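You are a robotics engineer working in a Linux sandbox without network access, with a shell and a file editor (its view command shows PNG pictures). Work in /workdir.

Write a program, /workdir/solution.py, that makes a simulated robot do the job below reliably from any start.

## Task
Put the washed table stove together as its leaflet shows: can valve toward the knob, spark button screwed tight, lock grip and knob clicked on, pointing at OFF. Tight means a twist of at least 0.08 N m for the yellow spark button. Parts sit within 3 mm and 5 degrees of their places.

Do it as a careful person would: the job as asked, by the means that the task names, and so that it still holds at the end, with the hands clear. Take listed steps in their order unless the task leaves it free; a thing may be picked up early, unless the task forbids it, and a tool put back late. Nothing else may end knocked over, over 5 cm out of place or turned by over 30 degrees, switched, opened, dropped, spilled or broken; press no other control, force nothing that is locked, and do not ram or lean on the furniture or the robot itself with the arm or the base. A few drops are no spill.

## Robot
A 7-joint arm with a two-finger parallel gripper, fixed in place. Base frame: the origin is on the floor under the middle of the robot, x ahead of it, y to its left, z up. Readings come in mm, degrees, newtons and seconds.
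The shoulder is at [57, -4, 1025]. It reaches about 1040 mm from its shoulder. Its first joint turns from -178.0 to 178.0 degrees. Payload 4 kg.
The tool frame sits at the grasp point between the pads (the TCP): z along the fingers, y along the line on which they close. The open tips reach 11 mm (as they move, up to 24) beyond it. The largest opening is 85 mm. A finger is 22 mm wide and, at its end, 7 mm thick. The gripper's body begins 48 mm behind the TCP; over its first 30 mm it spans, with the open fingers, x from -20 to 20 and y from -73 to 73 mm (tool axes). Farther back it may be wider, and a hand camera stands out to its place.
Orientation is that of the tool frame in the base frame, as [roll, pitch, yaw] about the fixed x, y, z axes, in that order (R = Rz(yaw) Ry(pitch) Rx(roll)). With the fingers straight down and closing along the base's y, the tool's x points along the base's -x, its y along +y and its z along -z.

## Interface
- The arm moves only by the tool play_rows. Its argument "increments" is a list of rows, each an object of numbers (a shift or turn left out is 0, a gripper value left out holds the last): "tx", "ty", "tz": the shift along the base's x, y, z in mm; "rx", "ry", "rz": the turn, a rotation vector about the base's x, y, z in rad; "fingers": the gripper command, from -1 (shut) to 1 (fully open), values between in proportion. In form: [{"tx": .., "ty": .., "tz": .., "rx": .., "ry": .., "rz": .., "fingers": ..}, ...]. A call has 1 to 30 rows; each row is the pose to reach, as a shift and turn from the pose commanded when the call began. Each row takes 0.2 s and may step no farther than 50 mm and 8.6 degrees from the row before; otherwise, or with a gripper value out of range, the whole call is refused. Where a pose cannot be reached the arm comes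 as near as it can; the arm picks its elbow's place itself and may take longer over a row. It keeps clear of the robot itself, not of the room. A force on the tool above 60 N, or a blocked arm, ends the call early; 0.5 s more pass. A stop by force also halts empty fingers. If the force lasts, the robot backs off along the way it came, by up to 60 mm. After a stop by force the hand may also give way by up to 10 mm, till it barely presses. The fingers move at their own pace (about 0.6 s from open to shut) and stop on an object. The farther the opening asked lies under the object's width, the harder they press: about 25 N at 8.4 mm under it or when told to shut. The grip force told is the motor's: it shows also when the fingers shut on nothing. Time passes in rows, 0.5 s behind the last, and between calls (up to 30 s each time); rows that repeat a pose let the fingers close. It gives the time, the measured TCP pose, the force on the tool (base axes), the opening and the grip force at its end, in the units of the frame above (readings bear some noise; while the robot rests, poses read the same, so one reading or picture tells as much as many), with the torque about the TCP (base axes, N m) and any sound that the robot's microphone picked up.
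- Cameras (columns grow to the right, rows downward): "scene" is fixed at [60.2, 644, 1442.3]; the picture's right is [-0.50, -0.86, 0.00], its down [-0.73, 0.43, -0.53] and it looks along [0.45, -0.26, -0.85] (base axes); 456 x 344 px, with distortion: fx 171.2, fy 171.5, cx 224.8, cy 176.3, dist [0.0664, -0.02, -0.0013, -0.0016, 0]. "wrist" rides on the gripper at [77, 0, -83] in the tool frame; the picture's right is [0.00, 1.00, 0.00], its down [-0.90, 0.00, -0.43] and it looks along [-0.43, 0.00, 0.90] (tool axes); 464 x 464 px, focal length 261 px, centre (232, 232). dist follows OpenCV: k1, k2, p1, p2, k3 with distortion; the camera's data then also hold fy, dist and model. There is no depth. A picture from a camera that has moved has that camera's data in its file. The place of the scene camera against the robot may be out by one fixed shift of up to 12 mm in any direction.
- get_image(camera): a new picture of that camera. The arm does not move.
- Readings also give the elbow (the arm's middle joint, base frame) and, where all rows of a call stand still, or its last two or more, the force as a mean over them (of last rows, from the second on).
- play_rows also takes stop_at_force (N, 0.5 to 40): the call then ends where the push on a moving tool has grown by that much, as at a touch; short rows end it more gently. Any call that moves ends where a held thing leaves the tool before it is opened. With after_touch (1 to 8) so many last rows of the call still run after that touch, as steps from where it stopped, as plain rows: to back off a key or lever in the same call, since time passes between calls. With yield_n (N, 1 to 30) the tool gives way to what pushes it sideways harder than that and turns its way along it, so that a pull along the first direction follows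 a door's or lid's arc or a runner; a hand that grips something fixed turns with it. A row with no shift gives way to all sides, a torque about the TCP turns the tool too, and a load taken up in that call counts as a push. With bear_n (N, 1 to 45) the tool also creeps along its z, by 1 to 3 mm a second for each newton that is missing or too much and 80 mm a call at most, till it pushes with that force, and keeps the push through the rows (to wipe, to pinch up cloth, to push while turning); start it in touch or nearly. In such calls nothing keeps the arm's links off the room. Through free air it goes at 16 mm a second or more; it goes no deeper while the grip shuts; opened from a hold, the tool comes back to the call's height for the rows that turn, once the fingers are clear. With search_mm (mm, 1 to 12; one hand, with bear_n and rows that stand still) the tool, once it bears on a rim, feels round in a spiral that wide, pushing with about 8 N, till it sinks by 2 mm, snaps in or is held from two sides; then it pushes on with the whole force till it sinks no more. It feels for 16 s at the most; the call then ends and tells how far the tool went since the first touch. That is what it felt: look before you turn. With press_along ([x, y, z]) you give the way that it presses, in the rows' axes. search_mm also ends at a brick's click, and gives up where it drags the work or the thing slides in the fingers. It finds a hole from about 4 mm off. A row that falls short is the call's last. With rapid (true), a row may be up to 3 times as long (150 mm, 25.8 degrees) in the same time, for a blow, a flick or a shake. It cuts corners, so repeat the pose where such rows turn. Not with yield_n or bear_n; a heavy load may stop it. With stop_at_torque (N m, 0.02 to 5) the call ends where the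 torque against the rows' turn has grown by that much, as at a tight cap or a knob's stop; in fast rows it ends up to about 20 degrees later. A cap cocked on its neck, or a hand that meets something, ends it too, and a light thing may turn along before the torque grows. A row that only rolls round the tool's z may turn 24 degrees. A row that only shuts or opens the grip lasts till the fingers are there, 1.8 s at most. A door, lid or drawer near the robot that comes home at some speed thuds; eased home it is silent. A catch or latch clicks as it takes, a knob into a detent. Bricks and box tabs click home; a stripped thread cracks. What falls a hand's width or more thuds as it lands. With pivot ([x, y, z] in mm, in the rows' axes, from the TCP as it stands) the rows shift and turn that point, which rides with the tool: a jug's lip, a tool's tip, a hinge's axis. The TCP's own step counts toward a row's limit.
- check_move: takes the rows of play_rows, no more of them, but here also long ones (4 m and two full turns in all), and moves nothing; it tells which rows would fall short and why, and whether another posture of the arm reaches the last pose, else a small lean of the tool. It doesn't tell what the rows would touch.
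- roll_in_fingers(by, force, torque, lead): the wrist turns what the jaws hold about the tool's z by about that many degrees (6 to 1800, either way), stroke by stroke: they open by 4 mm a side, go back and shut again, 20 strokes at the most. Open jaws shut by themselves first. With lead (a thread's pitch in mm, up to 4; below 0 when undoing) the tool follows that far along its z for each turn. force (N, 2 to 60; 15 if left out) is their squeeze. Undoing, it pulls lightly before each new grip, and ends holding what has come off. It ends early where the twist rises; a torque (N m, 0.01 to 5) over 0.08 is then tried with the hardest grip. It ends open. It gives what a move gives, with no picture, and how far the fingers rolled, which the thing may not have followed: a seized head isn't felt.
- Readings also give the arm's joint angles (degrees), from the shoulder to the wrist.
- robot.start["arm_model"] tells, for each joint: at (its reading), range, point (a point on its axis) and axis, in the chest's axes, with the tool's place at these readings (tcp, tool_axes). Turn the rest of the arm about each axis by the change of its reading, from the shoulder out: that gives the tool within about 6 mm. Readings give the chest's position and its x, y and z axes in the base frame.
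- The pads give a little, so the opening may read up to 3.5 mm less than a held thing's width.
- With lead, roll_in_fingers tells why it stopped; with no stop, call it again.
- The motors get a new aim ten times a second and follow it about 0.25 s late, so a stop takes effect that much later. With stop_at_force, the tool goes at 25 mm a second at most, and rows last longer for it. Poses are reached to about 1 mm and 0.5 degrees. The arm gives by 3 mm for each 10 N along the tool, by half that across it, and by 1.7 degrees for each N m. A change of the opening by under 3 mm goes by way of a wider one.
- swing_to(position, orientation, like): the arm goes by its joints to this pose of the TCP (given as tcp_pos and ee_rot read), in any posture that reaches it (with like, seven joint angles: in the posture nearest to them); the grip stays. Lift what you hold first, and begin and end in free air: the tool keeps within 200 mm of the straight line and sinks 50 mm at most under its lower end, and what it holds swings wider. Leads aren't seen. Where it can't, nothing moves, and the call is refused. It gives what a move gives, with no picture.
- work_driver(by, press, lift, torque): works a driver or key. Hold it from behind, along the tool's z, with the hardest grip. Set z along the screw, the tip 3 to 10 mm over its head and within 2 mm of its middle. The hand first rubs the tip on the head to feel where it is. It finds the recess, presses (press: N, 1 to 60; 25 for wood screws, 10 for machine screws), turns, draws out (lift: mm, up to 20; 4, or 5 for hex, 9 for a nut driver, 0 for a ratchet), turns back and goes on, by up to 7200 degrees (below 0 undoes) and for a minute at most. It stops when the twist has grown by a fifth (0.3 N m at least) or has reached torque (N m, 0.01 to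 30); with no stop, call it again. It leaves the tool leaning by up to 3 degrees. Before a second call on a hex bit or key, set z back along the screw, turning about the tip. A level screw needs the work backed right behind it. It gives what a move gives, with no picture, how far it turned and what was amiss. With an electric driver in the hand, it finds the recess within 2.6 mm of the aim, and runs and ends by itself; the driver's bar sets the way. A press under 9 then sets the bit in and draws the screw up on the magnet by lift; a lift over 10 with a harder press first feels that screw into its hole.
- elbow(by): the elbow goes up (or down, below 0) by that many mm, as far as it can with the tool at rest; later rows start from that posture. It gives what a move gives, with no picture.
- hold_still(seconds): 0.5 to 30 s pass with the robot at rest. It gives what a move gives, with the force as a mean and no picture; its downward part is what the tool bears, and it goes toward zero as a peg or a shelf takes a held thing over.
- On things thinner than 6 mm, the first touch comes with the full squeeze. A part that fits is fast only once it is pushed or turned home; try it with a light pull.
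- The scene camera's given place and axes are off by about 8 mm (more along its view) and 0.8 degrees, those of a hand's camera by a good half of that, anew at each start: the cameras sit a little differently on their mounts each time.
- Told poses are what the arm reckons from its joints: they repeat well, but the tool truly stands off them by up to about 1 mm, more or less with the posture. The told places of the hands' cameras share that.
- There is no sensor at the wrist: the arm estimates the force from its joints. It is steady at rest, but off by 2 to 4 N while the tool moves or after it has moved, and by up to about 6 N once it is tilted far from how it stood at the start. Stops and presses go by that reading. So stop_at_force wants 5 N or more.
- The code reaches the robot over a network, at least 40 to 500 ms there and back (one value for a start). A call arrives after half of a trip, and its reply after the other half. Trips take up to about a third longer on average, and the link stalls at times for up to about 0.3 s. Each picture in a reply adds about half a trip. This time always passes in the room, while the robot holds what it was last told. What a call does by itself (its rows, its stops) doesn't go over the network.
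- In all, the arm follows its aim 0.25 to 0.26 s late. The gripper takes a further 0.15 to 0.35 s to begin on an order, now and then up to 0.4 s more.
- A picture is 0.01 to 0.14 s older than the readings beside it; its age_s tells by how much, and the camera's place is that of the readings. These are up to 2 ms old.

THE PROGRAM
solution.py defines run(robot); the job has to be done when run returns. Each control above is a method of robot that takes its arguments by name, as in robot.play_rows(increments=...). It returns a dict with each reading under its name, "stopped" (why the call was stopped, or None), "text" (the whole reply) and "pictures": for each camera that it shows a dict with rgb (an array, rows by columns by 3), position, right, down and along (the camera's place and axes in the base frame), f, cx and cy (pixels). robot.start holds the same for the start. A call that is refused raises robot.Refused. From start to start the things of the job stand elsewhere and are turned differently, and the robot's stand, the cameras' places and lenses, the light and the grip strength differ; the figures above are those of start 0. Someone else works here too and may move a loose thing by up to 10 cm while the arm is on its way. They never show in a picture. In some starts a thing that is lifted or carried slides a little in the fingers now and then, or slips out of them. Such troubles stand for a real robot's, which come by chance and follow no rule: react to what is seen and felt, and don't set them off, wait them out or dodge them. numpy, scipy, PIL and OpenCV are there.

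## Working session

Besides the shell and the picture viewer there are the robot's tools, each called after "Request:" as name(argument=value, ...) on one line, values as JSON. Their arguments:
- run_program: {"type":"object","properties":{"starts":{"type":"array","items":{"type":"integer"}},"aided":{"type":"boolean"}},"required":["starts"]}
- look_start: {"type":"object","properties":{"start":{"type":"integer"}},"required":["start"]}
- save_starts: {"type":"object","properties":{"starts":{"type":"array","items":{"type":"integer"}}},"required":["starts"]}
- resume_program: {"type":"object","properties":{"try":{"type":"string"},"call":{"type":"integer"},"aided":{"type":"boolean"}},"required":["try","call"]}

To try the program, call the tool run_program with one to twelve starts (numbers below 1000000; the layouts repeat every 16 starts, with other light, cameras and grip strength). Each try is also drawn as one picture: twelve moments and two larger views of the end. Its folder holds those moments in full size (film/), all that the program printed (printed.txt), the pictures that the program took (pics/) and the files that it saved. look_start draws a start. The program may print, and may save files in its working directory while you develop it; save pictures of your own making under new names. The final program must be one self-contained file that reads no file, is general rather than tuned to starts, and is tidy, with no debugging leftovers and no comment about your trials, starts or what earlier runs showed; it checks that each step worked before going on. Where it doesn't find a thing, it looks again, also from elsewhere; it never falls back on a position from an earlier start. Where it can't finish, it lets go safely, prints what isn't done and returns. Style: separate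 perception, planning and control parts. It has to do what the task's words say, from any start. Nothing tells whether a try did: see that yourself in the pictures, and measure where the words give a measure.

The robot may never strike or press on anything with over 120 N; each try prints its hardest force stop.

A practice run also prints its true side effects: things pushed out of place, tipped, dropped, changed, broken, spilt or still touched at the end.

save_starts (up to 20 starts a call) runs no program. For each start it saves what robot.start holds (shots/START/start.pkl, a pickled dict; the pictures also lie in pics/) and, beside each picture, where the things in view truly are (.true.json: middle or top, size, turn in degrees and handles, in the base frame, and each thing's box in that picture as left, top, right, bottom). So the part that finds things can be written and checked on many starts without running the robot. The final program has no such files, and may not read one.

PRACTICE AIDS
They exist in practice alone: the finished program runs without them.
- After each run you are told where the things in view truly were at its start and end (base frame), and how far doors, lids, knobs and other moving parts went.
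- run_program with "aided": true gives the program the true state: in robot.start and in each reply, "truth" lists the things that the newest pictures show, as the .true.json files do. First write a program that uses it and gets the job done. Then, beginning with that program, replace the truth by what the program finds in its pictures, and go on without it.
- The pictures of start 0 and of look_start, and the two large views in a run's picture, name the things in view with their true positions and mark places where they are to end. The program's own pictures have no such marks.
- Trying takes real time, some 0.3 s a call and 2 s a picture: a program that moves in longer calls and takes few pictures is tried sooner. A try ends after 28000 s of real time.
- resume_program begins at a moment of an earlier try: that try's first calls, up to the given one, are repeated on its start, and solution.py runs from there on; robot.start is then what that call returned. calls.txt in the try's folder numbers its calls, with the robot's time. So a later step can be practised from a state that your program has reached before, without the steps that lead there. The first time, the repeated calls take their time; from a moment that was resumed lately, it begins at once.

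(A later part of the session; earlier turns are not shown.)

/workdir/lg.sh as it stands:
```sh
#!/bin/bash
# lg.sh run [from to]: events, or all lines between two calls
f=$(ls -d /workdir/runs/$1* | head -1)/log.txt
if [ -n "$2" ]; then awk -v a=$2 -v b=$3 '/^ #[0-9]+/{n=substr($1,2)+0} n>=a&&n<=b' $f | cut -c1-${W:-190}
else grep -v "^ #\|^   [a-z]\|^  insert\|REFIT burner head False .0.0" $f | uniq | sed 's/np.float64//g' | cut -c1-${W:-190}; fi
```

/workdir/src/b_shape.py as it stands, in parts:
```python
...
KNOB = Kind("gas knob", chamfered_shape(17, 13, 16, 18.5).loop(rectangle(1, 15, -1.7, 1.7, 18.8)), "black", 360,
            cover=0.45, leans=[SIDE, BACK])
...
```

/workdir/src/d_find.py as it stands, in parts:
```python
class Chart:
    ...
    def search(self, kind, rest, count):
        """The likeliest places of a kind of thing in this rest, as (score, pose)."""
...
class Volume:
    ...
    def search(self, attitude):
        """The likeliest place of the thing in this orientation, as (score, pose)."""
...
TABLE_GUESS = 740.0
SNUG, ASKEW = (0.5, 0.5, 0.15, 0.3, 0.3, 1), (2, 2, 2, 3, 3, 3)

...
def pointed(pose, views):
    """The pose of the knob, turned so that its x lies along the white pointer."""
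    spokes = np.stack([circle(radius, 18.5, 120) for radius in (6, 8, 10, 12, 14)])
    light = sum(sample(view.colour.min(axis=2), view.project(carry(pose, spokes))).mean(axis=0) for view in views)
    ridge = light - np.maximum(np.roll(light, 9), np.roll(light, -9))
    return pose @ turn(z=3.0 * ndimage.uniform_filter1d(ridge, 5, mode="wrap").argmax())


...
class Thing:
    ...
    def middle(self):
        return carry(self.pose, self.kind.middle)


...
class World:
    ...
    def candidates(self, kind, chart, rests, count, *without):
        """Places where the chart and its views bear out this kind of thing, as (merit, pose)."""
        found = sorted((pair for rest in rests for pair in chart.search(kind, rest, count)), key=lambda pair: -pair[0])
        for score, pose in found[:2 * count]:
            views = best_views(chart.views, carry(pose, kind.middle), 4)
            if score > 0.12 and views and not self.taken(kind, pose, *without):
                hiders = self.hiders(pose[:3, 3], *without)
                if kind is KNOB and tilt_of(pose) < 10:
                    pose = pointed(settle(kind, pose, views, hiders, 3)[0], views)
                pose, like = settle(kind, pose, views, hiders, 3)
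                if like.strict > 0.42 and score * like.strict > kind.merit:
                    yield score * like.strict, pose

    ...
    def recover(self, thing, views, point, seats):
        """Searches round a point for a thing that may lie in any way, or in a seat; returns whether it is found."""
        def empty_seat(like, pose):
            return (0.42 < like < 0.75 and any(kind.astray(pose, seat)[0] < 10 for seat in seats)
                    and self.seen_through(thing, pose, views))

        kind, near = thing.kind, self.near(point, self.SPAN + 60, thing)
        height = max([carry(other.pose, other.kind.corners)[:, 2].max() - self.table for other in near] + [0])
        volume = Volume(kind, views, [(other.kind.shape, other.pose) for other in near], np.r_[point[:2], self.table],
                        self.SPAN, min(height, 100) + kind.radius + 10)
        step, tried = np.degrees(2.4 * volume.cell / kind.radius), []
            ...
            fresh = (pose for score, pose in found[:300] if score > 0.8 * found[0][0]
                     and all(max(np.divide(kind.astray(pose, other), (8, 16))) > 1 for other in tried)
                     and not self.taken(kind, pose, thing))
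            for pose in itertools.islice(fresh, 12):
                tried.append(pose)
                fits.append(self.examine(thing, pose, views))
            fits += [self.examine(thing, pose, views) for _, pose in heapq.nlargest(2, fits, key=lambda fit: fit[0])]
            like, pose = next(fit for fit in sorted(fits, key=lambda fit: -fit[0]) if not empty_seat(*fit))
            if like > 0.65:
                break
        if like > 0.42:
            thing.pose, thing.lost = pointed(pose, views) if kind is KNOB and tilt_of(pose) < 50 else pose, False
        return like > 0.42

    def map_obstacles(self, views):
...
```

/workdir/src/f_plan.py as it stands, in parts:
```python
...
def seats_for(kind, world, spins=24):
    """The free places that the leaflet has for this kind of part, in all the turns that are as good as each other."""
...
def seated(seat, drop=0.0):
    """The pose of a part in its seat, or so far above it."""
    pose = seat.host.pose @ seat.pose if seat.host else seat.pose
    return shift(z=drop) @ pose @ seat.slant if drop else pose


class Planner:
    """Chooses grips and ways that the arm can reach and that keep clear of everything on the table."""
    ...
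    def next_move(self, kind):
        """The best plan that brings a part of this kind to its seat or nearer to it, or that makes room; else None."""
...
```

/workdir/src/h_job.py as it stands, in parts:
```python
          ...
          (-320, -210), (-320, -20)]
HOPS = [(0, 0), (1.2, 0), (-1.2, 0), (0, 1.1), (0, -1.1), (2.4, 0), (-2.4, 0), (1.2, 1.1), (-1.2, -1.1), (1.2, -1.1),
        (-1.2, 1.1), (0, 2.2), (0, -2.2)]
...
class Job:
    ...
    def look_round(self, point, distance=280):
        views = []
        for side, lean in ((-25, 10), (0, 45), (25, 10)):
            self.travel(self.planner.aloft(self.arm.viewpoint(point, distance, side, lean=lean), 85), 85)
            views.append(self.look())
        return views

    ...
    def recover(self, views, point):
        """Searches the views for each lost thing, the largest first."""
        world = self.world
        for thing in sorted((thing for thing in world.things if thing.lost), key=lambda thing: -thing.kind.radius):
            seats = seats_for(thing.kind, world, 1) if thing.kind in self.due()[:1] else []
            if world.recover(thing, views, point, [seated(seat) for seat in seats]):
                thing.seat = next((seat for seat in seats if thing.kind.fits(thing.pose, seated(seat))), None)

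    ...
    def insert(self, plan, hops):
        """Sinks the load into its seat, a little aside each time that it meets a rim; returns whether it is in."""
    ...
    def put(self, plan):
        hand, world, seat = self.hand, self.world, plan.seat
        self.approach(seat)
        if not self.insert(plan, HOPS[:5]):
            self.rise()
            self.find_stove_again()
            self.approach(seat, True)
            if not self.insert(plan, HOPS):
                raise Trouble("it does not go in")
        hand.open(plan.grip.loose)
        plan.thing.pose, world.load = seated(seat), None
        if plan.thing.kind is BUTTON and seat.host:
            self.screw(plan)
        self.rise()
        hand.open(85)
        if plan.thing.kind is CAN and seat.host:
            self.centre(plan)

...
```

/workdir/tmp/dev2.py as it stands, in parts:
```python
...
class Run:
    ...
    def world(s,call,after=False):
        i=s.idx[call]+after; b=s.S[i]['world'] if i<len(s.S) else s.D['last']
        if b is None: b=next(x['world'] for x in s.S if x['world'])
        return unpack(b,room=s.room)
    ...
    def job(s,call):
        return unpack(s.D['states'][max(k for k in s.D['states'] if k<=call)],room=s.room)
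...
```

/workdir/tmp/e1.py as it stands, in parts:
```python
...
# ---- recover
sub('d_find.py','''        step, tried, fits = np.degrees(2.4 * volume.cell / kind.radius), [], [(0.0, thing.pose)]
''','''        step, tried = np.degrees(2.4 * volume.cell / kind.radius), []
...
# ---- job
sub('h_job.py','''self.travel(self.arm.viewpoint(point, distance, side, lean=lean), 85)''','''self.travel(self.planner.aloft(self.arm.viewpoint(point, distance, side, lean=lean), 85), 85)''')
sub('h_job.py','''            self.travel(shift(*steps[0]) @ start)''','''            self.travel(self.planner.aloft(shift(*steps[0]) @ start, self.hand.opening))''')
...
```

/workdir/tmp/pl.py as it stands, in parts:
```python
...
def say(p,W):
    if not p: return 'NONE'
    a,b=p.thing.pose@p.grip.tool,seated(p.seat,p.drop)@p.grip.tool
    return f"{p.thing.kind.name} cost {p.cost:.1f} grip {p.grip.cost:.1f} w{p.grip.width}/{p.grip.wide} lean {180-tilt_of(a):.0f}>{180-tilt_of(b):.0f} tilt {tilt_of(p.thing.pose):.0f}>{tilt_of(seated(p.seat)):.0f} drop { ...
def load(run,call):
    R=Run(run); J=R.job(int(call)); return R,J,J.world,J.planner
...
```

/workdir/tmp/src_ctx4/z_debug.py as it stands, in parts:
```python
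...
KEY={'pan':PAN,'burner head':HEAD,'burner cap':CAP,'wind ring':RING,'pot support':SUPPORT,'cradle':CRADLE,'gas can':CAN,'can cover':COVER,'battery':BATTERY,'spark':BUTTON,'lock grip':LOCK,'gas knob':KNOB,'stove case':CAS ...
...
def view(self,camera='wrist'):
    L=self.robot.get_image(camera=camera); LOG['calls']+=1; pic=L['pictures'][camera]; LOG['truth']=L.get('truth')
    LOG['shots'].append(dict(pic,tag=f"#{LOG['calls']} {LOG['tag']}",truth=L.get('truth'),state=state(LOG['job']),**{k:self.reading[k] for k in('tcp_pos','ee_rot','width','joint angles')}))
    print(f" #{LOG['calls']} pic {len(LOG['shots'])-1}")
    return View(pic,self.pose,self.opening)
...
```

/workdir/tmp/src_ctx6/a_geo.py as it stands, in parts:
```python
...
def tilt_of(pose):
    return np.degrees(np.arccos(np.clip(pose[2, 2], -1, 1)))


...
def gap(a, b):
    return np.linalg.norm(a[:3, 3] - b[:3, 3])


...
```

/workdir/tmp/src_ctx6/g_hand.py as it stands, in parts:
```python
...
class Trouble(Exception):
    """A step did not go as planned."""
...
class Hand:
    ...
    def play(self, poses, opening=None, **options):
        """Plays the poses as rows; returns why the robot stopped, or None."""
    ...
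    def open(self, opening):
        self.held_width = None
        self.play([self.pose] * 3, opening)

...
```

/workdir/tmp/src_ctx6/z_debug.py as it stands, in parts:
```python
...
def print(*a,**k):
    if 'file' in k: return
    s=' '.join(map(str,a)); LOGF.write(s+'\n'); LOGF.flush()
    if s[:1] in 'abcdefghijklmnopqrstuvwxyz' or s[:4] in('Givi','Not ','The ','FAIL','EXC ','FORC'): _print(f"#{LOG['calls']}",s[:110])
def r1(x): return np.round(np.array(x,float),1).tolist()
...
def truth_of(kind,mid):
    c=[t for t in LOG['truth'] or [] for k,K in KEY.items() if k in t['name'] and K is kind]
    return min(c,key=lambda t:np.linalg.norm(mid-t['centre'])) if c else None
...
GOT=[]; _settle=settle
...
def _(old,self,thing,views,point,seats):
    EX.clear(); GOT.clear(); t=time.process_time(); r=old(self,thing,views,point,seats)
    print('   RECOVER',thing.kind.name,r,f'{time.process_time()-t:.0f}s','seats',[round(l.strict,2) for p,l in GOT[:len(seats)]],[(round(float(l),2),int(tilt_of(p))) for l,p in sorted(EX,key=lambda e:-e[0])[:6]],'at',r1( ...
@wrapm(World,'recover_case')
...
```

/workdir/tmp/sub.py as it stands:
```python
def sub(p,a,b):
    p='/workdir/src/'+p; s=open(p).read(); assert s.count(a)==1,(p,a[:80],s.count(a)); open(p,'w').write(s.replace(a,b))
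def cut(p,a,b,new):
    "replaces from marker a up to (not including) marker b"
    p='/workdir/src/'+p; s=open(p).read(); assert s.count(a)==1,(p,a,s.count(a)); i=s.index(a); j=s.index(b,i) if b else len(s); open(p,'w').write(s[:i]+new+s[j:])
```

```bash
cd /workdir; W=200 ./lg.sh 019_start35 | tail -22; W=200 ./lg.sh 019_start35 628 662 | grep -v " pic$" | head -60
```

```text
FAILED the battery could not be fitted
PLAN #595 spark button 1s cost 0.0 grip 0.0 w27.6/45.6 lean 0>0 tilt 0>0 drop 0  [306.1, -249.4, 13.5]
  INSERT spark button True 14 calls
   SITS spark button False [0.69, 1.0] [0.3, 0.1] [0.82, 1.0] [2.8, 2.0] err [1.5, -0.8, -0.2] tilt 0.0/0
PLAN #638 lock grip 1s cost 0.0 grip 0.0 w19.6/37.6 lean 5>5 tilt 0>0 drop 0  [382.7, -119.3, 12.3]
   SLID n=70 0.13/0.40 [-0.4, -0.0, -3.5] 1.8deg over seat [-0.8, -0.5, 27.7] err [-9.8, -11.7, -34.7] tilt 1.8/27
  INSERT lock grip False 14 calls
  FIND_STOVE_AGAIN #670
  INSERT lock grip False 38 calls
lock grip: it does not go in
  LET_GO #720
  REVIEW #736
   REFIT lock grip False [0.04, 0.01] [-0.3, 9.4, 0.0, 0.0, 0.0, 0.0] err [79.5, -43.6, 3.1] tilt 0.0/85
   RECOVER lock grip True 2s seats [(0.01)] [(0.6, 82), (0.6, 82), (0.6, 82), (0.6, 82), (0.59, 116), (0.59, 120)] at [296.9, -144.0, 8.7] err [1.3, -0.8, -0.5] tilt 82.1/85
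PLAN #745 lock grip 5s cost 5.4 grip 1.1 w19.6/37.6 lean 18>10 tilt 82>90 drop 0 TO TABLE [296.9, -144.0, 8.7]
  REVIEW #766
   RECOVER lock grip True 2s seats [(0.0)] [(0.7, 84), (0.69, 84), (0.69, 84), (0.69, 84), (0.68, 84), (0.57, 109)] at [-2.4, -225.6, 9.2] err [2.2, -0.1, -0.0] tilt 84.6/85
PLAN #772 lock grip 0s cost 1.8 grip 1.5 w19.6/37.6 lean 65>20 tilt 85>0 drop 0  [-2.4, -225.7, 9.2]
   REFIT lock grip False [0.47, 0.83] [-0.0, 0.0, -0.2, 0.0, -0.0, -0.0] err [1.7, -1.3, -1.0] tilt 84.6/85
PLAN #797 gas knob 0s cost 0.0 grip 0.0 w34/52 lean 0>0 tilt 0>0 drop 0  [240.8, -209.7, 9.2]
  REVIEW #822
end: cpu 829 wall 3550 rss 417
 #628 roll_ t=1386 z=842.3 F=[-1.5 -1.1 -1.5] w=41.6/0.0 q3=34 q7=-160  {'fingers rolled': '800.0', 'strokes': '5'}
 #629 play_3 t=1387 z=842.2 F=[-1.5 -1.  -1.2] w=36.4/0.0 q3=34 q7=-160  
 #630 play_2 t=1388 z=843.1 F=[-1.6 -0.9 -1.3] w=36.4/0.0 q3=34 q7=-160  
 #631 roll_ t=1428 z=844.8 F=[-1.3 -1.9  1.1] w=42.0/0.1 q3=2 q7=-42 the twist at the wrist rose to the torque asked for {'fingers rolled': '271.0', 'strokes': '4'}
 #632 play_3 t=1430 z=844.8 F=[-1.1 -2.1  1. ] w=36.8/0.0 q3=2 q7=-42  
 #633 play_2 t=1431 z=842.8 F=[-1.2 -1.2  0.6] w=36.8/0.2 q3=2 q7=-42  
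 #634 roll_ t=1443 z=845.9 F=[-1.6 -1.8  0.2] w=39.6/0.1 q3=4 q7=-50 the twist at the wrist rose to the torque asked for {'fingers rolled': '2.0', 'strokes': '2'}
 #635 play_4 t=1444 z=860.6 F=[-2.3 -0.4  0.9] w=39.6/0.0 q3=4 q7=-50  
 #636 play_3 t=1446 z=887.9 F=[-1.4 -1.6  0.1] w=39.6/0.1 q3=4 q7=-50  
 #637 play_3 t=1448 z=888.0 F=[-1.7 -1.8 -0.4] w=85.3/0.1 q3=4 q7=-50  
   refit stove case True [0.75, 1.0] [0.3, -0.1, 0.0, 0.0, 0.0, -0.0] err [1.7, -0.5, 2.7] tilt 0.0/0
   SITS spark button False [0.69, 1.0] [0.3, 0.1] [0.82, 1.0] [2.8, 2.0] err [1.5, -0.8, -0.2] tilt 0.0/0
PLAN #638 lock grip 1s cost 0.0 grip 0.0 w19.6/37.6 lean 5>5 tilt 0>0 drop 0  [382.7, -119.3, 12.3]
 #639 play_25 t=1455 z=876.1 F=[-2.3 -0.9 -0.4] w=37.7/0.2 q3=-26 q7=97  
 #640 swing t=1457 z=875.9 F=[-2.1 -0.4 -0.2] w=37.7/0.0 q3=-1 q7=110  
   refit lock grip True [0.55, 1.0] [0.4, -0.3, 0.0, 0.0, 0.0, 0.0] err [1.6, -1.1, 0.1] tilt 0.0/0
 #642 play_5 t=1459 z=800.2 F=[-1.6 -0.3 -1.2] w=37.7/0.0 q3=-1 q7=108  
   refit lock grip True [0.67, 1.0] [0.6, 0.3, 0.0, 0.0, 0.0, 0.0] err [2.2, -1.4, 0.1] tilt 0.0/0
 #644 play_2 t=1460 z=795.0 F=[-0.2 -1.3  0.8] w=37.7/0.0 q3=-1 q7=108  
 #645 play_6 t=1462 z=772.0 F=[-2.  -1.9 -0.1] w=37.7/0.0 q3=-1 q7=108  
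 #646 play_3 t=1464 z=772.3 F=[-2.5 -1.4 -0.4] w=19.6/23.3 q3=-1 q7=108  
   refit lock grip True [0.49, 1.0] [0.1, -0.1, 0.0, 0.0, -0.0, 0.0] err [2.3, -1.5, -0.9] tilt 0.0/1
 #648 play_4 t=1465 z=787.1 F=[-0.5 -0.7 -0.6] w=19.6/24.2 q3=-1 q7=108  
 #649 play_2 t=1466 z=797.1 F=[-0.5 -0.9  0.8] w=19.6/24.0 q3=-2 q7=108  
 #650 play_21 t=1471 z=896.9 F=[-1.9 -1.4  1.7] w=16.8/17.0 q3=20 q7=-3  
   held n=70 0.08/0.29 [0.0, 0.0, 0.0] 0.0deg over seat [0.6, -0.1, 66.1] err [-8.9, -11.1, -38.3] tilt 0.1/27
   refit stove case True [0.73, 1.0] [0.4, 0.2, 0.0, 0.0, 0.0, -0.0] err [1.7, -0.5, 2.7] tilt 0.0/0
   refit stove case True [0.73, 1.0] [0.4, 0.2, 0.0, 0.0, 0.0, -0.0] err [2.1, -0.6, 2.7] tilt 0.0/0
 #652 play_3 t=1473 z=855.2 F=[-1.7 -0.2  0.2] w=16.8/16.7 q3=19 q7=-3  
   SLID n=70 0.13/0.40 [-0.4, -0.0, -3.5] 1.8deg over seat [-0.8, -0.5, 27.7] err [-9.8, -11.7, -34.7] tilt 1.8/27
   refit stove case True [0.8, 1.0] [0.3, -0.0, 0.0, 0.0, 0.0, -0.0] err [1.7, -0.5, 2.7] tilt 0.0/0
   refit stove case True [0.8, 1.0] [0.4, 0.2, 0.0, 0.0, 0.0, -0.1] err [2.1, -0.6, 2.7] tilt 0.0/0
 #654 play_2 t=1474 z=843.6 F=[-1.7 -0.7  0.2] w=16.8/17.2 q3=19 q7=-3  
 #655 play_15 t=1478 z=832.9 F=[-1.7  1.3  1.9] w=16.8/17.4 q3=18 q7=-3 stopped in row 12: the force on the tool changed by as much as was ask 
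   held n=70 0.35/0.36 [-0.0, -0.0, -0.0] 0.0deg over seat [0.4, 1.5, 5.6] err [-9.7, -11.6, -34.8] tilt 0.4/26
 #657 play_5 t=1480 z=843.1 F=[-1.6  0.8 -0.2] w=16.8/16.7 q3=18 q7=-3  
 #658 play_15 t=1482 z=833.4 F=[-0.5 -0.7  2.2] w=16.8/16.8 q3=18 q7=-3 stopped in row 11: the force on the tool changed by as much as was ask 
   held n=70 0.35/0.35 [-0.0, -0.0, -0.0] 0.0deg over seat [0.8, 0.2, 6.0] err [-10.3, -12.9, -34.4] tilt 0.5/25
 #660 play_5 t=1484 z=843.7 F=[-0.8 -1.3  0.7] w=16.8/16.6 q3=18 q7=-4  
 #661 play_15 t=1488 z=833.1 F=[-1.5  0.4  0.9] w=16.8/16.9 q3=18 q7=-3 stopped in row 12: the force on the tool changed by as much as was ask 
   held n=70 0.37/0.37 [0.0, -0.0, 0.0] 0.0deg over seat [-0.9, 0.3, 5.8] err [-10.0, -11.8, -34.6] tilt 0.3/26
```

```bash
cd /workdir; cat > tmp/t35.py <<'E'
import re,glob
for f in sorted(glob.glob('/workdir/runs/01[89]*/log.txt')):
    w0=None; out=[]; kind=''; dev=0; likes=[]; ev=''
    def flush():
        global w0,dev,likes,ev
        if w0 and (abs(dev)>1.0 or (likes and min(likes)<0.3)): out.append(f'{kind[-6:]}#{c0} w{w0} d{dev:.1f} like{min(likes or [1]):.2f}{ev}')
        w0=None; dev=0; likes=[]; ev=''
    for l in open(f):
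        if l.startswith('PLAN'): flush(); kind=' '.join(l.split()[2:4])
        m=re.match(r' #(\d+) play.* w=([\d.]+)/([\d.]+)',l)
        if m:
            w,F=float(m[2]),float(m[3])
            if F>8 and w>1:
                if w0 is None: w0,c0=w,m[1]
                elif abs(w-w0)>abs(dev): dev=w-w0
            elif w0: 
                if F>8: ev+=' OUT'
                flush()
        m=re.match(r'   (held|SLID) n=\d+ ([-\d.]+)/([-\d.]+)',l)
        if m and w0: likes.append(max(float(m[2]),float(m[3]))); ev+=' S' if m[1]=='SLID' else ''
        if 'INSERT' in l and w0: ev+=' I'+l.split()[-3][0]
    print(f[18:25][-7:],f.split('start')[1][:2],out)
E
python tmp/t35.py | cut -c1-330; W=200 ./lg.sh 019_start41 | grep -A12 "PLAN.*knob" | head -30
```

```text
start16 16 []
start17 17 ['k grip#397 w19.6 d0.0 like0.00 IT']
start19 19 []
start21 21 []
start22 22 []
start23 23 []
start25 25 []
start26 26 []
start27 27 []
start28 28 []
start29 29 []
start31 31 []
start32 32 []
start33 33 []
start34 34 ['d ring#538 w4.4 d2.1 like0.24 S OUT']
start35 35 ['k grip#646 w19.6 d-3.2 like0.28 S IF IF']
start36 36 []
start37 37 []
start39 39 []
start40 40 []
start41 41 []
start44 44 ['upport#245 w12.2 d0.0 like0.16']
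start46 46 []
start47 47 []
PLAN #444 gas knob 0s cost 0.0 grip 0.0 w34/52 lean 5>5 tilt 0>0 drop 0  [254.2, -239.1, 9.2]
   SLID n=75 0.12/0.72 [-0.3, -0.1, -3.9] 1.8deg over seat [-0.4, -0.8, 0.0] err [-0.1, -1.8, -1.8] tilt 1.9/1
  INSERT gas knob False 14 calls
  FIND_STOVE_AGAIN #475
  INSERT gas knob False 38 calls
gas knob: it does not go in
  LET_GO #525
  REVIEW #541
PLAN #547 gas knob 0s cost 0.0 grip 0.0 w34/52 lean 5>5 tilt 0>0 drop 0  [253.6, -239.4, 9.3]
  INSERT gas knob True 8 calls
  REVIEW #575
end: cpu 98 wall 1674 rss 331
```

```bash
cd /workdir; W=200 ./lg.sh 019_start41 450 472 | grep -v " pic$" ; W=200 ./lg.sh 019_start41 556 574 | grep -v " pic$"; W=200 ./lg.sh 018_start17 397 415 | grep -v " pic$"
```

```text
 #450 play_5 t=854 z=766.9 F=[0.4 0.2 0.4] w=52.3/0.1 q3=-1 q7=-6  
 #451 play_3 t=856 z=767.2 F=[ 0.1 -0.1 -0.2] w=33.6/24.8 q3=-1 q7=-6  
   refit gas knob True [0.46, 1.0] [0.5, -0.2, 0.0, 0.0, 0.0, -0.1] err [-0.1, -1.5, -1.3] tilt 0.0/0
 #453 play_4 t=858 z=782.6 F=[ 0.5 -0.3 -1. ] w=33.6/24.6 q3=-2 q7=-6  
 #454 play_2 t=859 z=792.2 F=[ 0.6  0.3 -0.5] w=33.6/24.9 q3=-2 q7=-6  
 #455 play_14 t=862 z=881.8 F=[0.6 0.9 0.9] w=33.6/25.3 q3=-11 q7=5  
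   held n=75 0.85/0.85 [-0.0, -0.0, -0.0] 0.0deg over seat [-0.1, 0.4, 55.6] err [0.2, -1.6, -1.2] tilt 0.2/0
   refit stove case True [0.67, 1.0] [-0.0, 0.1, 0.0, 0.0, 0.0, 0.0] err [1.4, -0.3, 2.4] tilt 0.0/0
   refit stove case True [0.68, 1.0] [-0.0, 0.0, 0.0, 0.0, 0.0, 0.0] err [1.4, -0.3, 2.4] tilt 0.0/0
 #457 play_3 t=864 z=849.5 F=[ 0.   0.7 -0.5] w=33.6/24.7 q3=-11 q7=5  
   held n=75 0.83/0.83 [0.0, 0.0, 0.0] 0.0deg over seat [-0.3, -0.3, 23.6] err [1.0, -1.2, -1.1] tilt 0.1/0
   refit stove case True [0.67, 1.0] [-0.0, 0.0, 0.0, 0.0, 0.0, -0.0] err [1.4, -0.3, 2.4] tilt 0.0/0
 #459 play_2 t=866 z=841.2 F=[-0.3  0.4  1.2] w=33.6/24.7 q3=-10 q7=4  
 #460 play_15 t=868 z=837.1 F=[-0.4 -0.1  1.2] w=33.6/24.3 q3=-11 q7=5 stopped in row 8: the force on the tool changed by as much as was aske 
   held n=75 0.76/0.76 [0.0, -0.0, 0.0] 0.0deg over seat [0.1, -0.4, 11.3] err [0.4, -1.4, -0.5] tilt 0.1/0
 #462 play_4 t=870 z=841.9 F=[-0.3  0.5 -0.8] w=33.6/24.6 q3=-10 q7=4  
 #463 play_15 t=872 z=837.5 F=[ 0.6 -1.3  2.2] w=33.6/24.9 q3=-11 q7=5 stopped in row 7: the force on the tool changed by as much as was aske 
   held n=75 0.77/0.77 [0.0, 0.0, -0.0] 0.0deg over seat [0.3, 0.1, 11.4] err [0.6, -0.8, -1.4] tilt 0.4/1
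 #465 play_4 t=874 z=841.7 F=[1.2 0.  0.2] w=33.6/24.8 q3=-11 q7=5  
 #466 play_15 t=878 z=821.9 F=[-0.5 -1.1  5.1] w=33.6/24.9 q3=-10 q7=4  
   SLID n=75 0.12/0.72 [-0.3, -0.1, -3.9] 1.8deg over seat [-0.4, -0.8, 0.0] err [-0.1, -1.8, -1.8] tilt 1.9/1
 #468 play_6 t=880 z=835.9 F=[ 0.4 -0.2  0.2] w=33.6/24.3 q3=-11 q7=5  
 #469 play_14 t=882 z=833.8 F=[0.5 0.7 1.6] w=33.6/24.3 q3=-11 q7=5 stopped in row 6: the force on the tool changed by as much as was aske 
   held n=75 0.69/0.69 [0.0, -0.0, 0.0] 0.0deg over seat [0.9, -0.5, 11.5] err [0.2, -1.5, -1.2] tilt 0.2/0
 #471 play_4 t=884 z=837.8 F=[ 0.9 -0.8 -0.7] w=33.6/24.1 q3=-11 q7=5  
 #472 play_15 t=886 z=833.6 F=[1.  0.7 1.3] w=33.6/24.8 q3=-11 q7=5 stopped in row 7: the force on the tool changed by as much as was aske 
 #556 play_4 t=1009 z=782.6 F=[-0.3  0.7 -0.6] w=33.6/24.9 q3=7 q7=14  
 #557 play_2 t=1010 z=791.9 F=[-0.7  0.5 -1. ] w=33.6/24.7 q3=8 q7=13  
 #558 play_14 t=1014 z=880.6 F=[ 1.2 -0.6  0.3] w=33.6/24.7 q3=-1 q7=25  
   held n=73 0.88/0.88 [-0.0, -0.0, 0.0] 0.0deg over seat [0.2, 0.3, 55.0] err [0.1, -1.4, -0.8] tilt 0.2/0
   refit stove case True [0.56, 1.0] [0.3, 0.0, 0.0, 0.0, 0.0, 0.0] err [0.8, -0.1, 2.4] tilt 0.0/0
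   refit stove case True [0.55, 1.0] [0.0, 0.0, 0.0, 0.0, 0.0, 0.0] err [0.9, -0.1, 2.4] tilt 0.0/0
 #560 play_3 t=1015 z=850.0 F=[ 1.2 -0.8  0.7] w=33.6/24.5 q3=-1 q7=24  
   held n=73 0.82/0.83 [0.0, 0.0, 0.0] 0.0deg over seat [0.4, -0.1, 24.2] err [0.4, -0.8, -0.5] tilt 0.0/0
   refit stove case True [0.56, 1.0] [0.1, 0.0, 0.0, 0.0, 0.0, 0.0] err [0.9, -0.1, 2.4] tilt 0.0/0
 #562 play_2 t=1017 z=842.0 F=[ 1.7 -0.3  0.4] w=33.6/25.1 q3=-1 q7=24  
 #563 play_15 t=1019 z=838.0 F=[1.7 0.6 0.9] w=33.6/24.1 q3=-1 q7=24 stopped in row 7: the force on the tool changed by as much as was aske 
   held n=73 0.79/0.79 [-0.0, 0.0, 0.0] 0.0deg over seat [-0.4, 0.2, 12.2] err [0.6, -1.5, -0.6] tilt 0.0/0
 #565 play_4 t=1021 z=841.6 F=[0.6 0.4 0.7] w=33.6/24.6 q3=-1 q7=24  
 #566 play_15 t=1024 z=838.2 F=[-0.2 -0.8  0.6] w=33.6/24.7 q3=-1 q7=24 stopped in row 8: the force on the tool changed by as much as was aske 
   held n=73 0.81/0.81 [-0.0, -0.0, -0.0] 0.0deg over seat [0.3, 1.3, 12.3] err [1.3, -1.3, -0.5] tilt 0.5/1
 #568 play_4 t=1026 z=841.4 F=[-0.1  1.   0.9] w=33.6/24.7 q3=-1 q7=24  
 #569 play_15 t=1029 z=825.5 F=[-0.4 -0.2  0.4] w=33.6/24.4 q3=-1 q7=24 stopped in row 15: the force on the tool changed by as much as was ask {'heard': 'snap'}
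   held n=73 0.79/0.79 [-0.0, 0.0, -0.0] 0.0deg over seat [0.1, -1.2, -0.4] err [0.1, -1.9, -1.1] tilt 0.1/0
  INSERT gas knob True 8 calls
 #571 play_3 t=1032 z=825.5 F=[-0.4 -0.2  0.4] w=39.1/0.1 q3=-1 q7=24  
 #572 play_4 t=1033 z=840.2 F=[ 1.2  1.3 -0.8] w=39.1/0.1 q3=-1 q7=24  
 #573 play_4 t=1034 z=891.5 F=[ 1.5  0.6 -0.5] w=39.1/0.1 q3=-2 q7=24  
 #574 play_3 t=1036 z=891.3 F=[ 1.4  0.4 -0.2] w=85.2/0.1 q3=-2 q7=24  
 #397 play_3 t=883 z=773.1 F=[-1.5 -0.2  1.1] w=19.6/27.7 q3=-3  
   refit lock grip True [0.48, 0.83] [0.1, 0.0, -0.0, -0.0, 0.0, -0.0] err [-0.7, -1.2, -0.6] tilt 0.0/1
 #399 play_4 t=885 z=787.7 F=[-1.3 -0.9 -1.1] w=19.6/27.9 q3=-3  
 #400 play_2 t=886 z=798.4 F=[ 0.1 -0.6 -1.2] w=19.6/27.8 q3=-3  
 #401 play_25 t=892 z=899.6 F=[-2.2 -2.2  0.5] w=19.6/27.8 q3=-9  
   held n=45 0.71/0.71 [-0.0, -0.0, -0.0] 0.0deg over seat [0.7, -0.0, 67.9] err [-1.0, -1.2, -0.2] tilt 0.2/1
   refit stove case True [0.83, 1.0] [0.2, 0.2, 0.0, 0.0, 0.0, -0.1] err [0.2, -0.5, 3.0] tilt 0.0/0
   refit stove case True [0.83, 1.0] [0.2, 0.2, 0.0, 0.0, 0.0, -0.1] err [0.4, -0.5, 3.0] tilt 0.0/0
 #403 play_3 t=894 z=856.2 F=[-0.7 -0.7  0.1] w=19.6/27.8 q3=-9  
   held n=45 0.58/0.59 [0.0, -0.0, 0.0] 0.0deg over seat [0.5, -0.1, 24.5] err [-1.1, -1.2, -0.6] tilt 0.3/0
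   refit stove case True [0.79, 0.92] [0.3, 0.1, 0.0, 0.0, 0.0, -0.1] err [0.2, -0.5, 3.0] tilt 0.0/0
   refit stove case True [0.86, 1.0] [0.3, 0.2, 0.0, 0.0, 0.0, -0.1] err [0.5, -0.6, 3.0] tilt 0.0/0
 #405 play_2 t=896 z=847.3 F=[-1.2 -0.9  1. ] w=19.6/27.4 q3=-9  
 #406 play_15 t=898 z=843.9 F=[-0.9 -1.   1.6] w=19.6/27.7 q3=-9 stopped in row 8: the force on the tool changed by as much as was aske 
   held n=45 0.64/0.64 [0.0, 0.0, 0.0] 0.0deg over seat [0.1, 0.3, 12.1] err [-0.4, -1.8, 0.0] tilt 0.3/1
 #408 play_4 t=900 z=847.4 F=[-1.5 -1.3 -0.1] w=19.6/27.8 q3=-9  
 #409 play_15 t=903 z=843.9 F=[-2.  -1.8  0.9] w=19.6/27.4 q3=-9 stopped in row 7: the force on the tool changed by as much as was aske 
   held n=45 0.62/0.63 [0.0, 0.0, 0.0] 0.0deg over seat [1.5, 0.7, 12.4] err [-1.0, -1.4, 0.4] tilt 0.3/1
 #411 play_4 t=905 z=847.5 F=[-1.4 -0.9 -0.2] w=19.6/27.8 q3=-9  
 #412 play_15 t=908 z=831.1 F=[-1.3 -0.6  1.2] w=19.6/27.4 q3=-9 stopped in row 14: the force on the tool changed by as much as was ask {'heard': 'snap'}
   held n=45 0.00/0.00 [0.0, 0.0, 0.0] 0.0deg over seat [-1.4, -0.9, -0.5] err [-1.0, -2.0, -0.6] tilt 0.5/1
  INSERT lock grip True 8 calls
 #414 play_3 t=910 z=831.4 F=[-1.2 -0.4  0.5] w=24.9/0.1 q3=-9  
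 #415 play_4 t=912 z=846.9 F=[-1.2  0.1 -0.8] w=24.9/0.1 q3=-9  
```

```bash
cd /workdir; cat > tmp/t36.py <<'E'
import re,glob,collections
D=collections.defaultdict(list)
for f in sorted(glob.glob('/workdir/runs/01[89]*/log.txt')):
    last=None
    for l in open(f):
        if l.startswith('   held') or l.startswith('   SLID'): last=re.search(r'over seat (\[.*?\])',l)[1]
        if l.startswith('PLAN'): table='TO TABLE' in l
        m=re.match(r'  (insert|INSERT) (.*) (True|False) (\d+) calls',l)
        if m and not table: D[m[2]].append((f.split('start')[1][:2],m[3][0],int(m[4]),last))
for k,v in D.items():
    print(k,len(v),'first go',sum(x[2]<4 for x in v),' '.join(f'{x[0]}:{x[1]}{(x[2]+1)//3}{x[3].replace(" ","")}' for x in v if x[2]>=4))
E
python tmp/t36.py; grep -n "over seat" src/z_debug.py | cut -c200-520
```

```text
drip pan 24 first go 20 32:T3[-0.9,-0.1,0.4] 35:T3[-0.9,1.3,0.6] 41:T3[-1.0,0.3,0.7] 47:T3[-1.2,0.8,0.0]
burner head 24 first go 23 47:T3[1.4,-0.8,2.2]
burner cap 23 first go 23 
wind ring 24 first go 24 
pot support 99 first go 82 16:T3[0.9,0.1,0.3] 17:T3[0.9,0.7,0.5] 17:T3[0.0,-1.1,0.4] 19:T3[0.5,-0.2,0.3] 23:F5[0.0,-0.8,12.6] 25:T2[0.8,0.9,0.8] 27:T2[-0.0,1.3,0.3] 28:T2[-0.1,0.2,0.1] 29:T5[-0.9,-0.2,0.1] 31:F5[0.2,1.6,24.0] 31:F13[3.6,2.9,30.8] 31:F5[0.2,2.0,17.8] 31:F13[-1.4,2.1,13.5] 35:T2[-0.8,0.0,0.3] 35:T2[-0.3,0.4,0.6] 36:T3[-1.1,-0.4,0.7] 47:T2[-1.1,0.1,0.5]
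can cradle 21 first go 20 26:T3[-0.8,1.4,7.5]
gas can 21 first go 21 
can cover 22 first go 12 17:T3[0.1,-0.7,-0.2] 25:F5[-1.7,1.3,8.0] 27:T3[-0.8,-0.9,-0.1] 31:T3[-0.5,-0.6,0.9] 32:F5[0.6,2.2,5.8] 32:T2[0.6,0.8,0.1] 35:T3[-0.8,-0.3,-0.2] 37:T3[0.1,-0.6,0.0] 40:T3[1.0,1.6,2.1] 46:T3[-0.6,-0.8,0.2]
battery 19 first go 17 27:T2[-0.2,-1.5,1.3] 33:T2[-0.5,1.1,1.2]
spark button 22 first go 12 17:F5[-1.0,-0.7,9.2] 19:T4[-0.2,0.3,5.9] 27:T5[-0.3,-0.1,5.8] 31:T2[-1.2,0.8,9.0] 32:T3[-0.3,0.1,5.7] 35:T5[-0.3,-0.4,5.6] 36:T3[0.2,0.1,5.7] 37:T5[-0.3,-0.7,5.8] 39:T2[0.1,-0.4,5.9] 44:T2[-1.1,0.6,7.6]
lock grip 23 first go 14 17:T3[-1.4,-0.9,-0.5] 25:T3[-0.5,-0.6,-0.7] 26:T3[-0.3,-1.0,-0.5] 33:T3[-1.9,-0.5,-0.7] 35:F5[-0.9,1.0,5.5] 35:F13[-2.0,1.6,5.6] 37:T3[-0.1,-0.1,-0.5] 40:T3[-1.5,0.0,-0.9] 46:T3[-1.5,-1.0,-0.6]
gas knob 23 first go 14 26:T3[-0.9,-0.2,-0.5] 27:T3[1.2,0.3,-0.8] 29:T3[-0.3,-0.7,-0.6] 36:T3[-0.4,-0.4,-0.5] 37:T3[-0.7,-1.1,-0.9] 41:F5[-0.6,0.7,11.8] 41:F13[-2.5,1.0,12.0] 41:T3[0.1,-1.2,-0.4] 46:T3[0.0,-0.9,-0.3]
_between(h,self.held):.1f}deg','over seat',r1(carry(pose,k.middle)-carry(seated(plan.seat),k.middle)),err(k,pose))
```

```bash
cd /workdir; W=230 ./lg.sh 019_start44 | sed -n 1,42p; W=230 ./lg.sh 019_start47 | grep -n -i "cover" | head
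```

```text
MOUNT [-1.3  1.3 -1.7  0.1 -0.1 -0.1] case [401.6 562.2 740.8   0.    0.  -46.9] bias [-0.15, -0.63, -0.2] lost []
PLAN #31 drip pan 0s cost 0.4 grip 0.2 w79/85 lean 20>20 tilt 0>0 drop 0  [-282.6, 28.4, 8.9]
PLAN #53 burner head 2s cost 0.0 grip 0.0 w53.5/71.5 lean 5>5 tilt 0>0 drop 0  [-331.3, -181.4, 21.9]
PLAN #78 burner cap 1s cost 0.0 grip 0.0 w51.5/69.5 lean 5>5 tilt 0>0 drop 0  [-76.5, -230.6, 8.0]
PLAN #102 wind ring 14s cost 0.3 grip 0.0 w2.6/22 lean 0>0 tilt 0>0 drop 4  [-210.1, -144.1, 13.0]
PLAN #126 pot support 1s cost 0.4 grip 0.2 w11.5/29.5 lean 20>20 tilt 0>0 drop 0  [54.2, -243.3, 24.0]
   REFIT stove case False [0.0, 1.0] [0.0, 0.0, 0.0, 0.0, 0.0, 0.0] err [0.1, -1.2, 3.7] tilt 0.0/0
PLAN #152 pot support 1s cost 0.2 grip 0.1 w11.5/29.5 lean 15>15 tilt 0>0 drop 0  [-80.5, -164.1, 24.0]
FORCED DROP pot support start
pot support: it slipped out of the fingers
  LET_GO #165
  REVIEW #168
   RECOVER pot support True 32s seats [(0.33), (0.26), (0.27)] [(0.5, 180), (0.5, 180), (0.5, 180), (0.5, 180), (0.49, 163), (0.49, 50)] at [-28.9, -155.0, 24.0] err [4.7, -5.5, 7.8] tilt 180.0/57
PLAN #176 pot support 1s cost 0.7 grip 0.2 w11.5/29.5 lean 20>20 tilt 0>0 drop 0  [-2.6, -188.3, 24.0]
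PLAN #198 pot support 0s cost 0.0 grip 0.0 w11.5/29.5 lean 0>0 tilt 0>0 drop 0  [313.4, -184.8, 24.0]
PLAN #221 pot support 6s cost 9.4 grip 1.1 w11.5/29.5 lean 30>60 tilt 180>90 drop 0 TO TABLE [-29.3, -154.9, 24.0]
pot support: the fingers did not get hold of it
  LET_GO #229
  REVIEW #232
PLAN #238 pot support 4s cost 9.8 grip 0.8 w11.5/19.5 lean 30>60 tilt 180>90 drop 0 TO TABLE [-29.6, -155.2, 24.0]
   REFIT pot support False [0.4, 1.0] [-0.0, -0.0, 0.0, 0.0, -0.0, 0.2] err [7.0, -6.5, 7.8] tilt 180.0/57
  REVIEW #261
 REFUSED swing_to it found no way there; nothing moved [93.3, 35.1, -15.0, 85.9, 38.8, 67.4, -42.3] {'position': [86.0, 523.4, 939.0], 'orientation': [154.6, -9.2, 83.3], 'like': [102.7, 34.0, 0.0, 86.3, 30.3, 63.6, -36.1]}
   RECOVER pot support True 7s seats [(0.21)] [(0.77, 1), (0.76, 0), (0.76, 0), (0.76, 0), (0.76, 0), (0.76, 1)] at [-108.6, -219.1, 25.9] err [0.9, -0.7, 2.7] tilt 1.0/0
PLAN #269 pot support 0s cost 0.0 grip 0.0 w11.5/29.5 lean 1>0 tilt 1>0 drop 0  [-108.5, -219.1, 25.9]
PLAN #294 can cradle 4s cost 0.7 grip 0.0 w76/85 lean 5>5 tilt 0>0 drop 8  [207.5, 40.3, 13.6]
   REFIT can cradle False [0.13, 1.0] [0.6, -1.1, 0.0, 0.0, 0.0, 0.0] err [37.5, 56.1, 0.4] tilt 0.0/0
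can cradle: it is not where it was
  LET_GO #298
  REVIEW #301
   REFIT can cradle False [0.1, 1.0] [1.5, -4.6, 0.0, 0.0, 0.0, 2.9] err [37.5, 56.1, 0.4] tilt 0.0/0
   RECOVER can cradle True 3s seats [(0.02), (0.03)] [(0.91, 0), (0.91, 0), (0.91, 0), (0.91, 0), (0.91, 0), (0.91, 0)] at [224.3, -26.2, 13.6] err [-0.4, -1.7, 0.4] tilt 0.0/0
PLAN #307 can cradle 3s cost 0.7 grip 0.0 w76/85 lean 0>0 tilt 0>0 drop 4  [224.3, -26.2, 13.6]
PLAN #330 gas can 6s cost 0.9 grip 0.0 w65/85 lean 70>20 tilt 0>90 drop 11  [227.9, -137.1, 64.8]
  CENTRE #353
PLAN #365 can cover 0s cost 0.8 grip 0.8 w50/68 lean 10>10 tilt 0>0 drop 0  [381.9, 69.9, 22.5]
FORCED DROP can cover end
can cover: it slipped out of the fingers
  LET_GO #379
  REVIEW #382
   RECOVER can cover False 6s seats [(0.42), (0.42)] [(0.36, 19), (0.34, 21), (0.28, 35), (0.11, 18), (0.1, 26), (0.1, 30)] at [89.5, 32.5, 150.1] err [-0.6, 0.8, 68.8] tilt 5.7/6
   SITS gas can False [0.12, 0.01] [2.8, 0.3] [0.21, 0.01] [8.3, 0.3] err [-1.1, -1.0, 1.1] tilt 90.0/90
13:   RECOVER burner cap True 2s seats [(0.01)] [(0.95, 0), (0.95, 0), (0.95, 0), (0.95, 0), (0.52, 171), (0.48, 164)] at [30.4, -182.8, 8.0] err [0.2, 0.1, -0.3] tilt 0.0/0
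15:   RECOVER pot support True 7s seats [] [(0.85, 90), (0.85, 90), (0.85, 90), (0.85, 90), (0.85, 90), (0.85, 90)] at [-25.8, -201.6, 6.0] err [0.2, 1.1, -0.3] tilt 90.0/90
29:   RECOVER pot support True 6s seats [(0.07)] [(0.95, 90), (0.95, 90), (0.95, 90), (0.95, 90), (0.95, 90), (0.94, 90)] at [-25.6, -201.6, 6.0] err [0.2, 1.1, -0.3] tilt 90.0/90
32:   RECOVER pot support True 7s seats [(0.07)] [(0.92, 90), (0.92, 90), (0.91, 90), (0.91, 90), (0.91, 90), (0.91, 90)] at [-25.6, -201.5, 6.0] err [0.3, 1.3, -0.3] tilt 90.0/90
35:   RECOVER pot support True 6s seats [(0.07)] [(0.94, 90), (0.94, 90), (0.94, 90), (0.94, 90), (0.94, 90), (0.93, 90)] at [-25.5, -201.5, 6.0] err [0.1, 1.1, -0.3] tilt 90.0/90
38:   RECOVER pot support True 6s seats [(0.08)] [(0.93, 90), (0.93, 90), (0.93, 90), (0.93, 90), (0.93, 90), (0.93, 90)] at [-25.7, -201.6, 6.0] err [0.1, 1.2, -0.3] tilt 90.0/90
41:   RECOVER pot support True 6s seats [(0.07)] [(0.94, 90), (0.94, 90), (0.94, 90), (0.94, 90), (0.94, 90), (0.94, 90)] at [-25.8, -201.6, 6.0] err [0.2, 1.1, -0.3] tilt 90.0/90
44:   RECOVER pot support True 5s seats [(0.06)] [(0.91, 90), (0.91, 90), (0.91, 90), (0.91, 90), (0.91, 90), (0.91, 90)] at [-25.7, -201.5, 6.0] err [0.3, 1.1, -0.3] tilt 90.0/90
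47:   RECOVER pot support True 7s seats [(0.08)] [(0.92, 90), (0.92, 90), (0.92, 90), (0.92, 90), (0.92, 90), (0.92, 90)] at [-25.6, -201.7, 6.0] err [0.2, 1.2, -0.3] tilt 90.0/90
50:   RECOVER pot support True 7s seats [(0.07)] [(0.95, 90), (0.95, 90), (0.94, 90), (0.94, 90), (0.94, 90), (0.94, 90)] at [-25.6, -201.6, 6.0] err [0.2, 1.1, -0.3] tilt 90.0/90
```

```bash
cd /workdir/tmp && cat > e5.py <<'E'
from sub import *
sub('d_find.py','''        """Searches round a point for a thing that may lie in any way, or in a seat; returns whether it is found."""
''','''        """Searches round a point for a thing that may lie in any way, or in a seat; returns how clearly it shows."""
''')
sub('d_find.py','''        if like > 0.42:
            thing.pose, thing.lost = pointed(pose, views) if kind is KNOB and tilt_of(pose) < 50 else pose, False
        return like > 0.42
''','''        thing.lost = like <= FAINT
        if not thing.lost:
            thing.pose = pointed(pose, views) if kind is KNOB and tilt_of(pose) < 50 else pose
        return like
''')
sub('d_find.py','''            if like > 0.65:
''','''            if like > CLEAR:
''')
sub('d_find.py','''return (0.42 < like < 0.75 and any''','''return (FAINT < like < 0.75 and any''')
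sub('d_find.py','''if like.strict > 0.42 and score''','''if like.strict > FAINT and score''')
sub('d_find.py','''SNUG, ASKEW =''','''FAINT, CLEAR = 0.42, 0.65
SNUG, ASKEW =''')
sub('h_job.py','''        """Searches the views for each lost thing, the largest first."""
''','''        """Searches the views for each lost thing, the largest first, and looks closer at what shows only faintly."""
''')
sub('h_job.py','''            if world.recover(thing, views, point, [seated(seat) for seat in seats]):
                thing.seat''','''            places = [seated(seat) for seat in seats]
            if FAINT < world.recover(thing, views, point, places) < CLEAR:
                world.recover(thing, views + self.look_round(thing.middle, 220), thing.middle, places)
            if not thing.lost:
                thing.seat''')
sub('h_job.py','''        if not self.insert(plan, HOPS[:5]):
''','''        if not self.insert(plan, HOPS[:5]):
            if gap(world.load.held, world.load.gripped) > 2.5:
                raise Trouble("it has slid in the fingers")
''')
cut('h_job.py','HOPS = [','STEPS =','''HOPS = [(0, 0), (-1.2, 0), (1.2, 0), (0, 1.1), (0, -1.1), (-2.4, 0), (2.4, 0), (-1.2, -1.1), (1.2, 1.1), (-1.2, 1.1),
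        (1.2, -1.1), (0, 2.2), (0, -2.2)]
''')
sub('z_debug.py',"print('   RECOVER',thing.kind.name,r,","print('   RECOVER',thing.kind.name,round(float(r),2),")
sub('z_debug.py',"[round(l.strict,2) for p,l in GOT[:len(seats)]]","len(seats)")
E
python e5.py; cat > t37.py <<'E'
# replay recover on recorded review views: t37.py run call kind
from pl import *
R=Run(sys.argv[1]); c=int(sys.argv[2]); kind=KEY[sys.argv[3]]
calls=[k for k in R.calls if k>c][:3]; J=R.job(c); W=R.world(calls[-1]); J.world=W
th=next((t for t in W.things if t.kind is kind and t.lost),None) or next(t for t in W.things if t.kind is kind and not t.seat)
views=[R.view(k,W) for k in calls]; th.lost=True; t=time.time(); seats=[seated(s) for s in seats_for(kind,W,1)]
like=W.recover(th,views,np.r_[th.middle[:2],W.table+40],seats); tr=truth_of(views[1],kind,th.middle)
print(sys.argv[1:],round(like,2),'tilt',round(tilt_of(th.pose)),tr['tilt'],'err',r1(th.middle-tr['centre']),round(time.time()-t),'s',flush=True)
if not th.lost: t=time.time(); print('   ',say(Planner(J.arm,W).next_move(kind),W),round(time.time()-t),'s')
E
export OMP_NUM_THREADS=1; W=120 ../lg.sh 019_start35 | grep -A4 "PLAN.*battery" | head -24;  W=120 ../lg.sh 019_start34 | grep -A12 "PLAN.*cap" | head -30; (timeout 500 python t37.py 019_start44 382 'can cover' > a.txt 2>&1 & timeout 500 python t37.py 019_start34 436 'gas can' > b.txt 2>&1; wait); cat a.txt b.txt
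```

```text
PLAN #427 battery 0s cost 0.0 grip 0.0 w14/32 lean 0>0 tilt 0>0 drop 0  [210.5, -261.8, 24.8]
FORCED DROP battery end
battery: it slipped out of the fingers
  LET_GO #443
  REVIEW #446
--
PLAN #455 battery 78s NONE
  REVIEW #455
   SEEN THROUGH battery err [0.3, -0.3, -0.3] tilt 88.8/90
   SEEN THROUGH battery err [0.3, -0.3, -0.4] tilt 88.7/90
   SEEN THROUGH battery err [0.3, -0.2, -0.3] tilt 89.1/90
--
PLAN #472 battery 80s NONE
  REVIEW #472
   SEEN THROUGH battery err [-0.0, 0.3, 0.8] tilt 93.8/90
   SEEN THROUGH battery err [-0.1, 0.4, 0.9] tilt 94.1/90
   SEEN THROUGH battery err [-0.0, 0.3, 0.8] tilt 93.8/90
--
PLAN #480 battery 62s NONE
  REVIEW #480
   RECOVER battery True 2s seats [(0.34)] [(0.71, 89), (0.71, 89), (0.71, 89), (0.7, 90), (0.55, 90), (-0.51, 117)] at [
PLAN #488 battery 72s NONE
  REVIEW #488
   SEEN THROUGH battery err [0.3, -0.2, -0.0] tilt 91.8/90
PLAN #77 burner cap 1s cost 0.0 grip 0.0 w51.5/69.5 lean 0>0 tilt 0>0 drop 0  [-26.5, -170.9, 8.0]
FORCED DROP burner cap end
burner cap: it slipped out of the fingers
  LET_GO #91
  REVIEW #94
   RECOVER burner cap True 2s seats [(0.55)] [(0.69, 9), (0.69, 9), (0.66, 6), (0.64, 5)] at [-51.4, 8.3, 100.4] err [0.
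PLAN #103 burner cap 1s cost 0.0 grip 0.0 w51.5/69.5 lean 9>0 tilt 9>0 drop 0  [-51.4, 8.3, 100.4]
burner cap: the fingers did not get hold of it
  LET_GO #112
  REVIEW #115
PLAN #121 burner cap 1s cost 0.0 grip 0.0 w51.5/69.5 lean 4>5 tilt 9>0 drop 0  [-52.1, 13.4, 100.4]
burner cap: the fingers did not get hold of it
  LET_GO #129
  REVIEW #132
PLAN #139 burner cap 1s cost 0.0 grip 0.0 w51.5/69.5 lean 14>5 tilt 9>0 drop 0  [-52.6, 13.9, 100.4]
burner cap: the fingers did not get hold of it
  LET_GO #150
  REVIEW #153
PLAN #161 burner cap 1s cost 0.0 grip 0.0 w51.5/69.5 lean 14>5 tilt 9>0 drop 0  [-52.3, 13.3, 100.4]
burner cap: the fingers did not get hold of it
  LET_GO #170
  REVIEW #173
PLAN #181 burner cap 1s cost 0.0 grip 0.0 w51.5/69.5 lean 9>0 tilt 9>0 drop 0  [-51.9, 12.5, 100.4]
burner cap: the fingers did not get hold of it
  LET_GO #190
  REVIEW #193
PLAN #201 burner cap 1s cost 0.0 grip 0.0 w51.5/69.5 lean 13>5 tilt 9>0 drop 0  [-52.9, 13.7, 100.4]
burner cap: the fingers did not get hold of it
  LET_GO #210
  REVIEW #213
['019_start44', '382', 'can cover'] 0.72 tilt 6 6 err [-0.6, -1.3, -0.1] 2 s
    can cover cost 0.1 grip 0.1 w12/30 lean 16>15 tilt 6>0 drop 0  [91.1, 30.8, 81.2]>[92.5, 31.6, 76.5] 0 s
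['019_start34', '436', 'gas can'] 0.66 tilt 84 84 err [-8.2, -7.1, 0.6] 2 s
    burner cap cost 1.0 grip 0.0 w51.5/69.5 lean 5>5 tilt 9>0 drop 0 TO TABLE [-51.7, 13.2, 100.4]>[-120.0, -225.0, 8.0] 487 s
```

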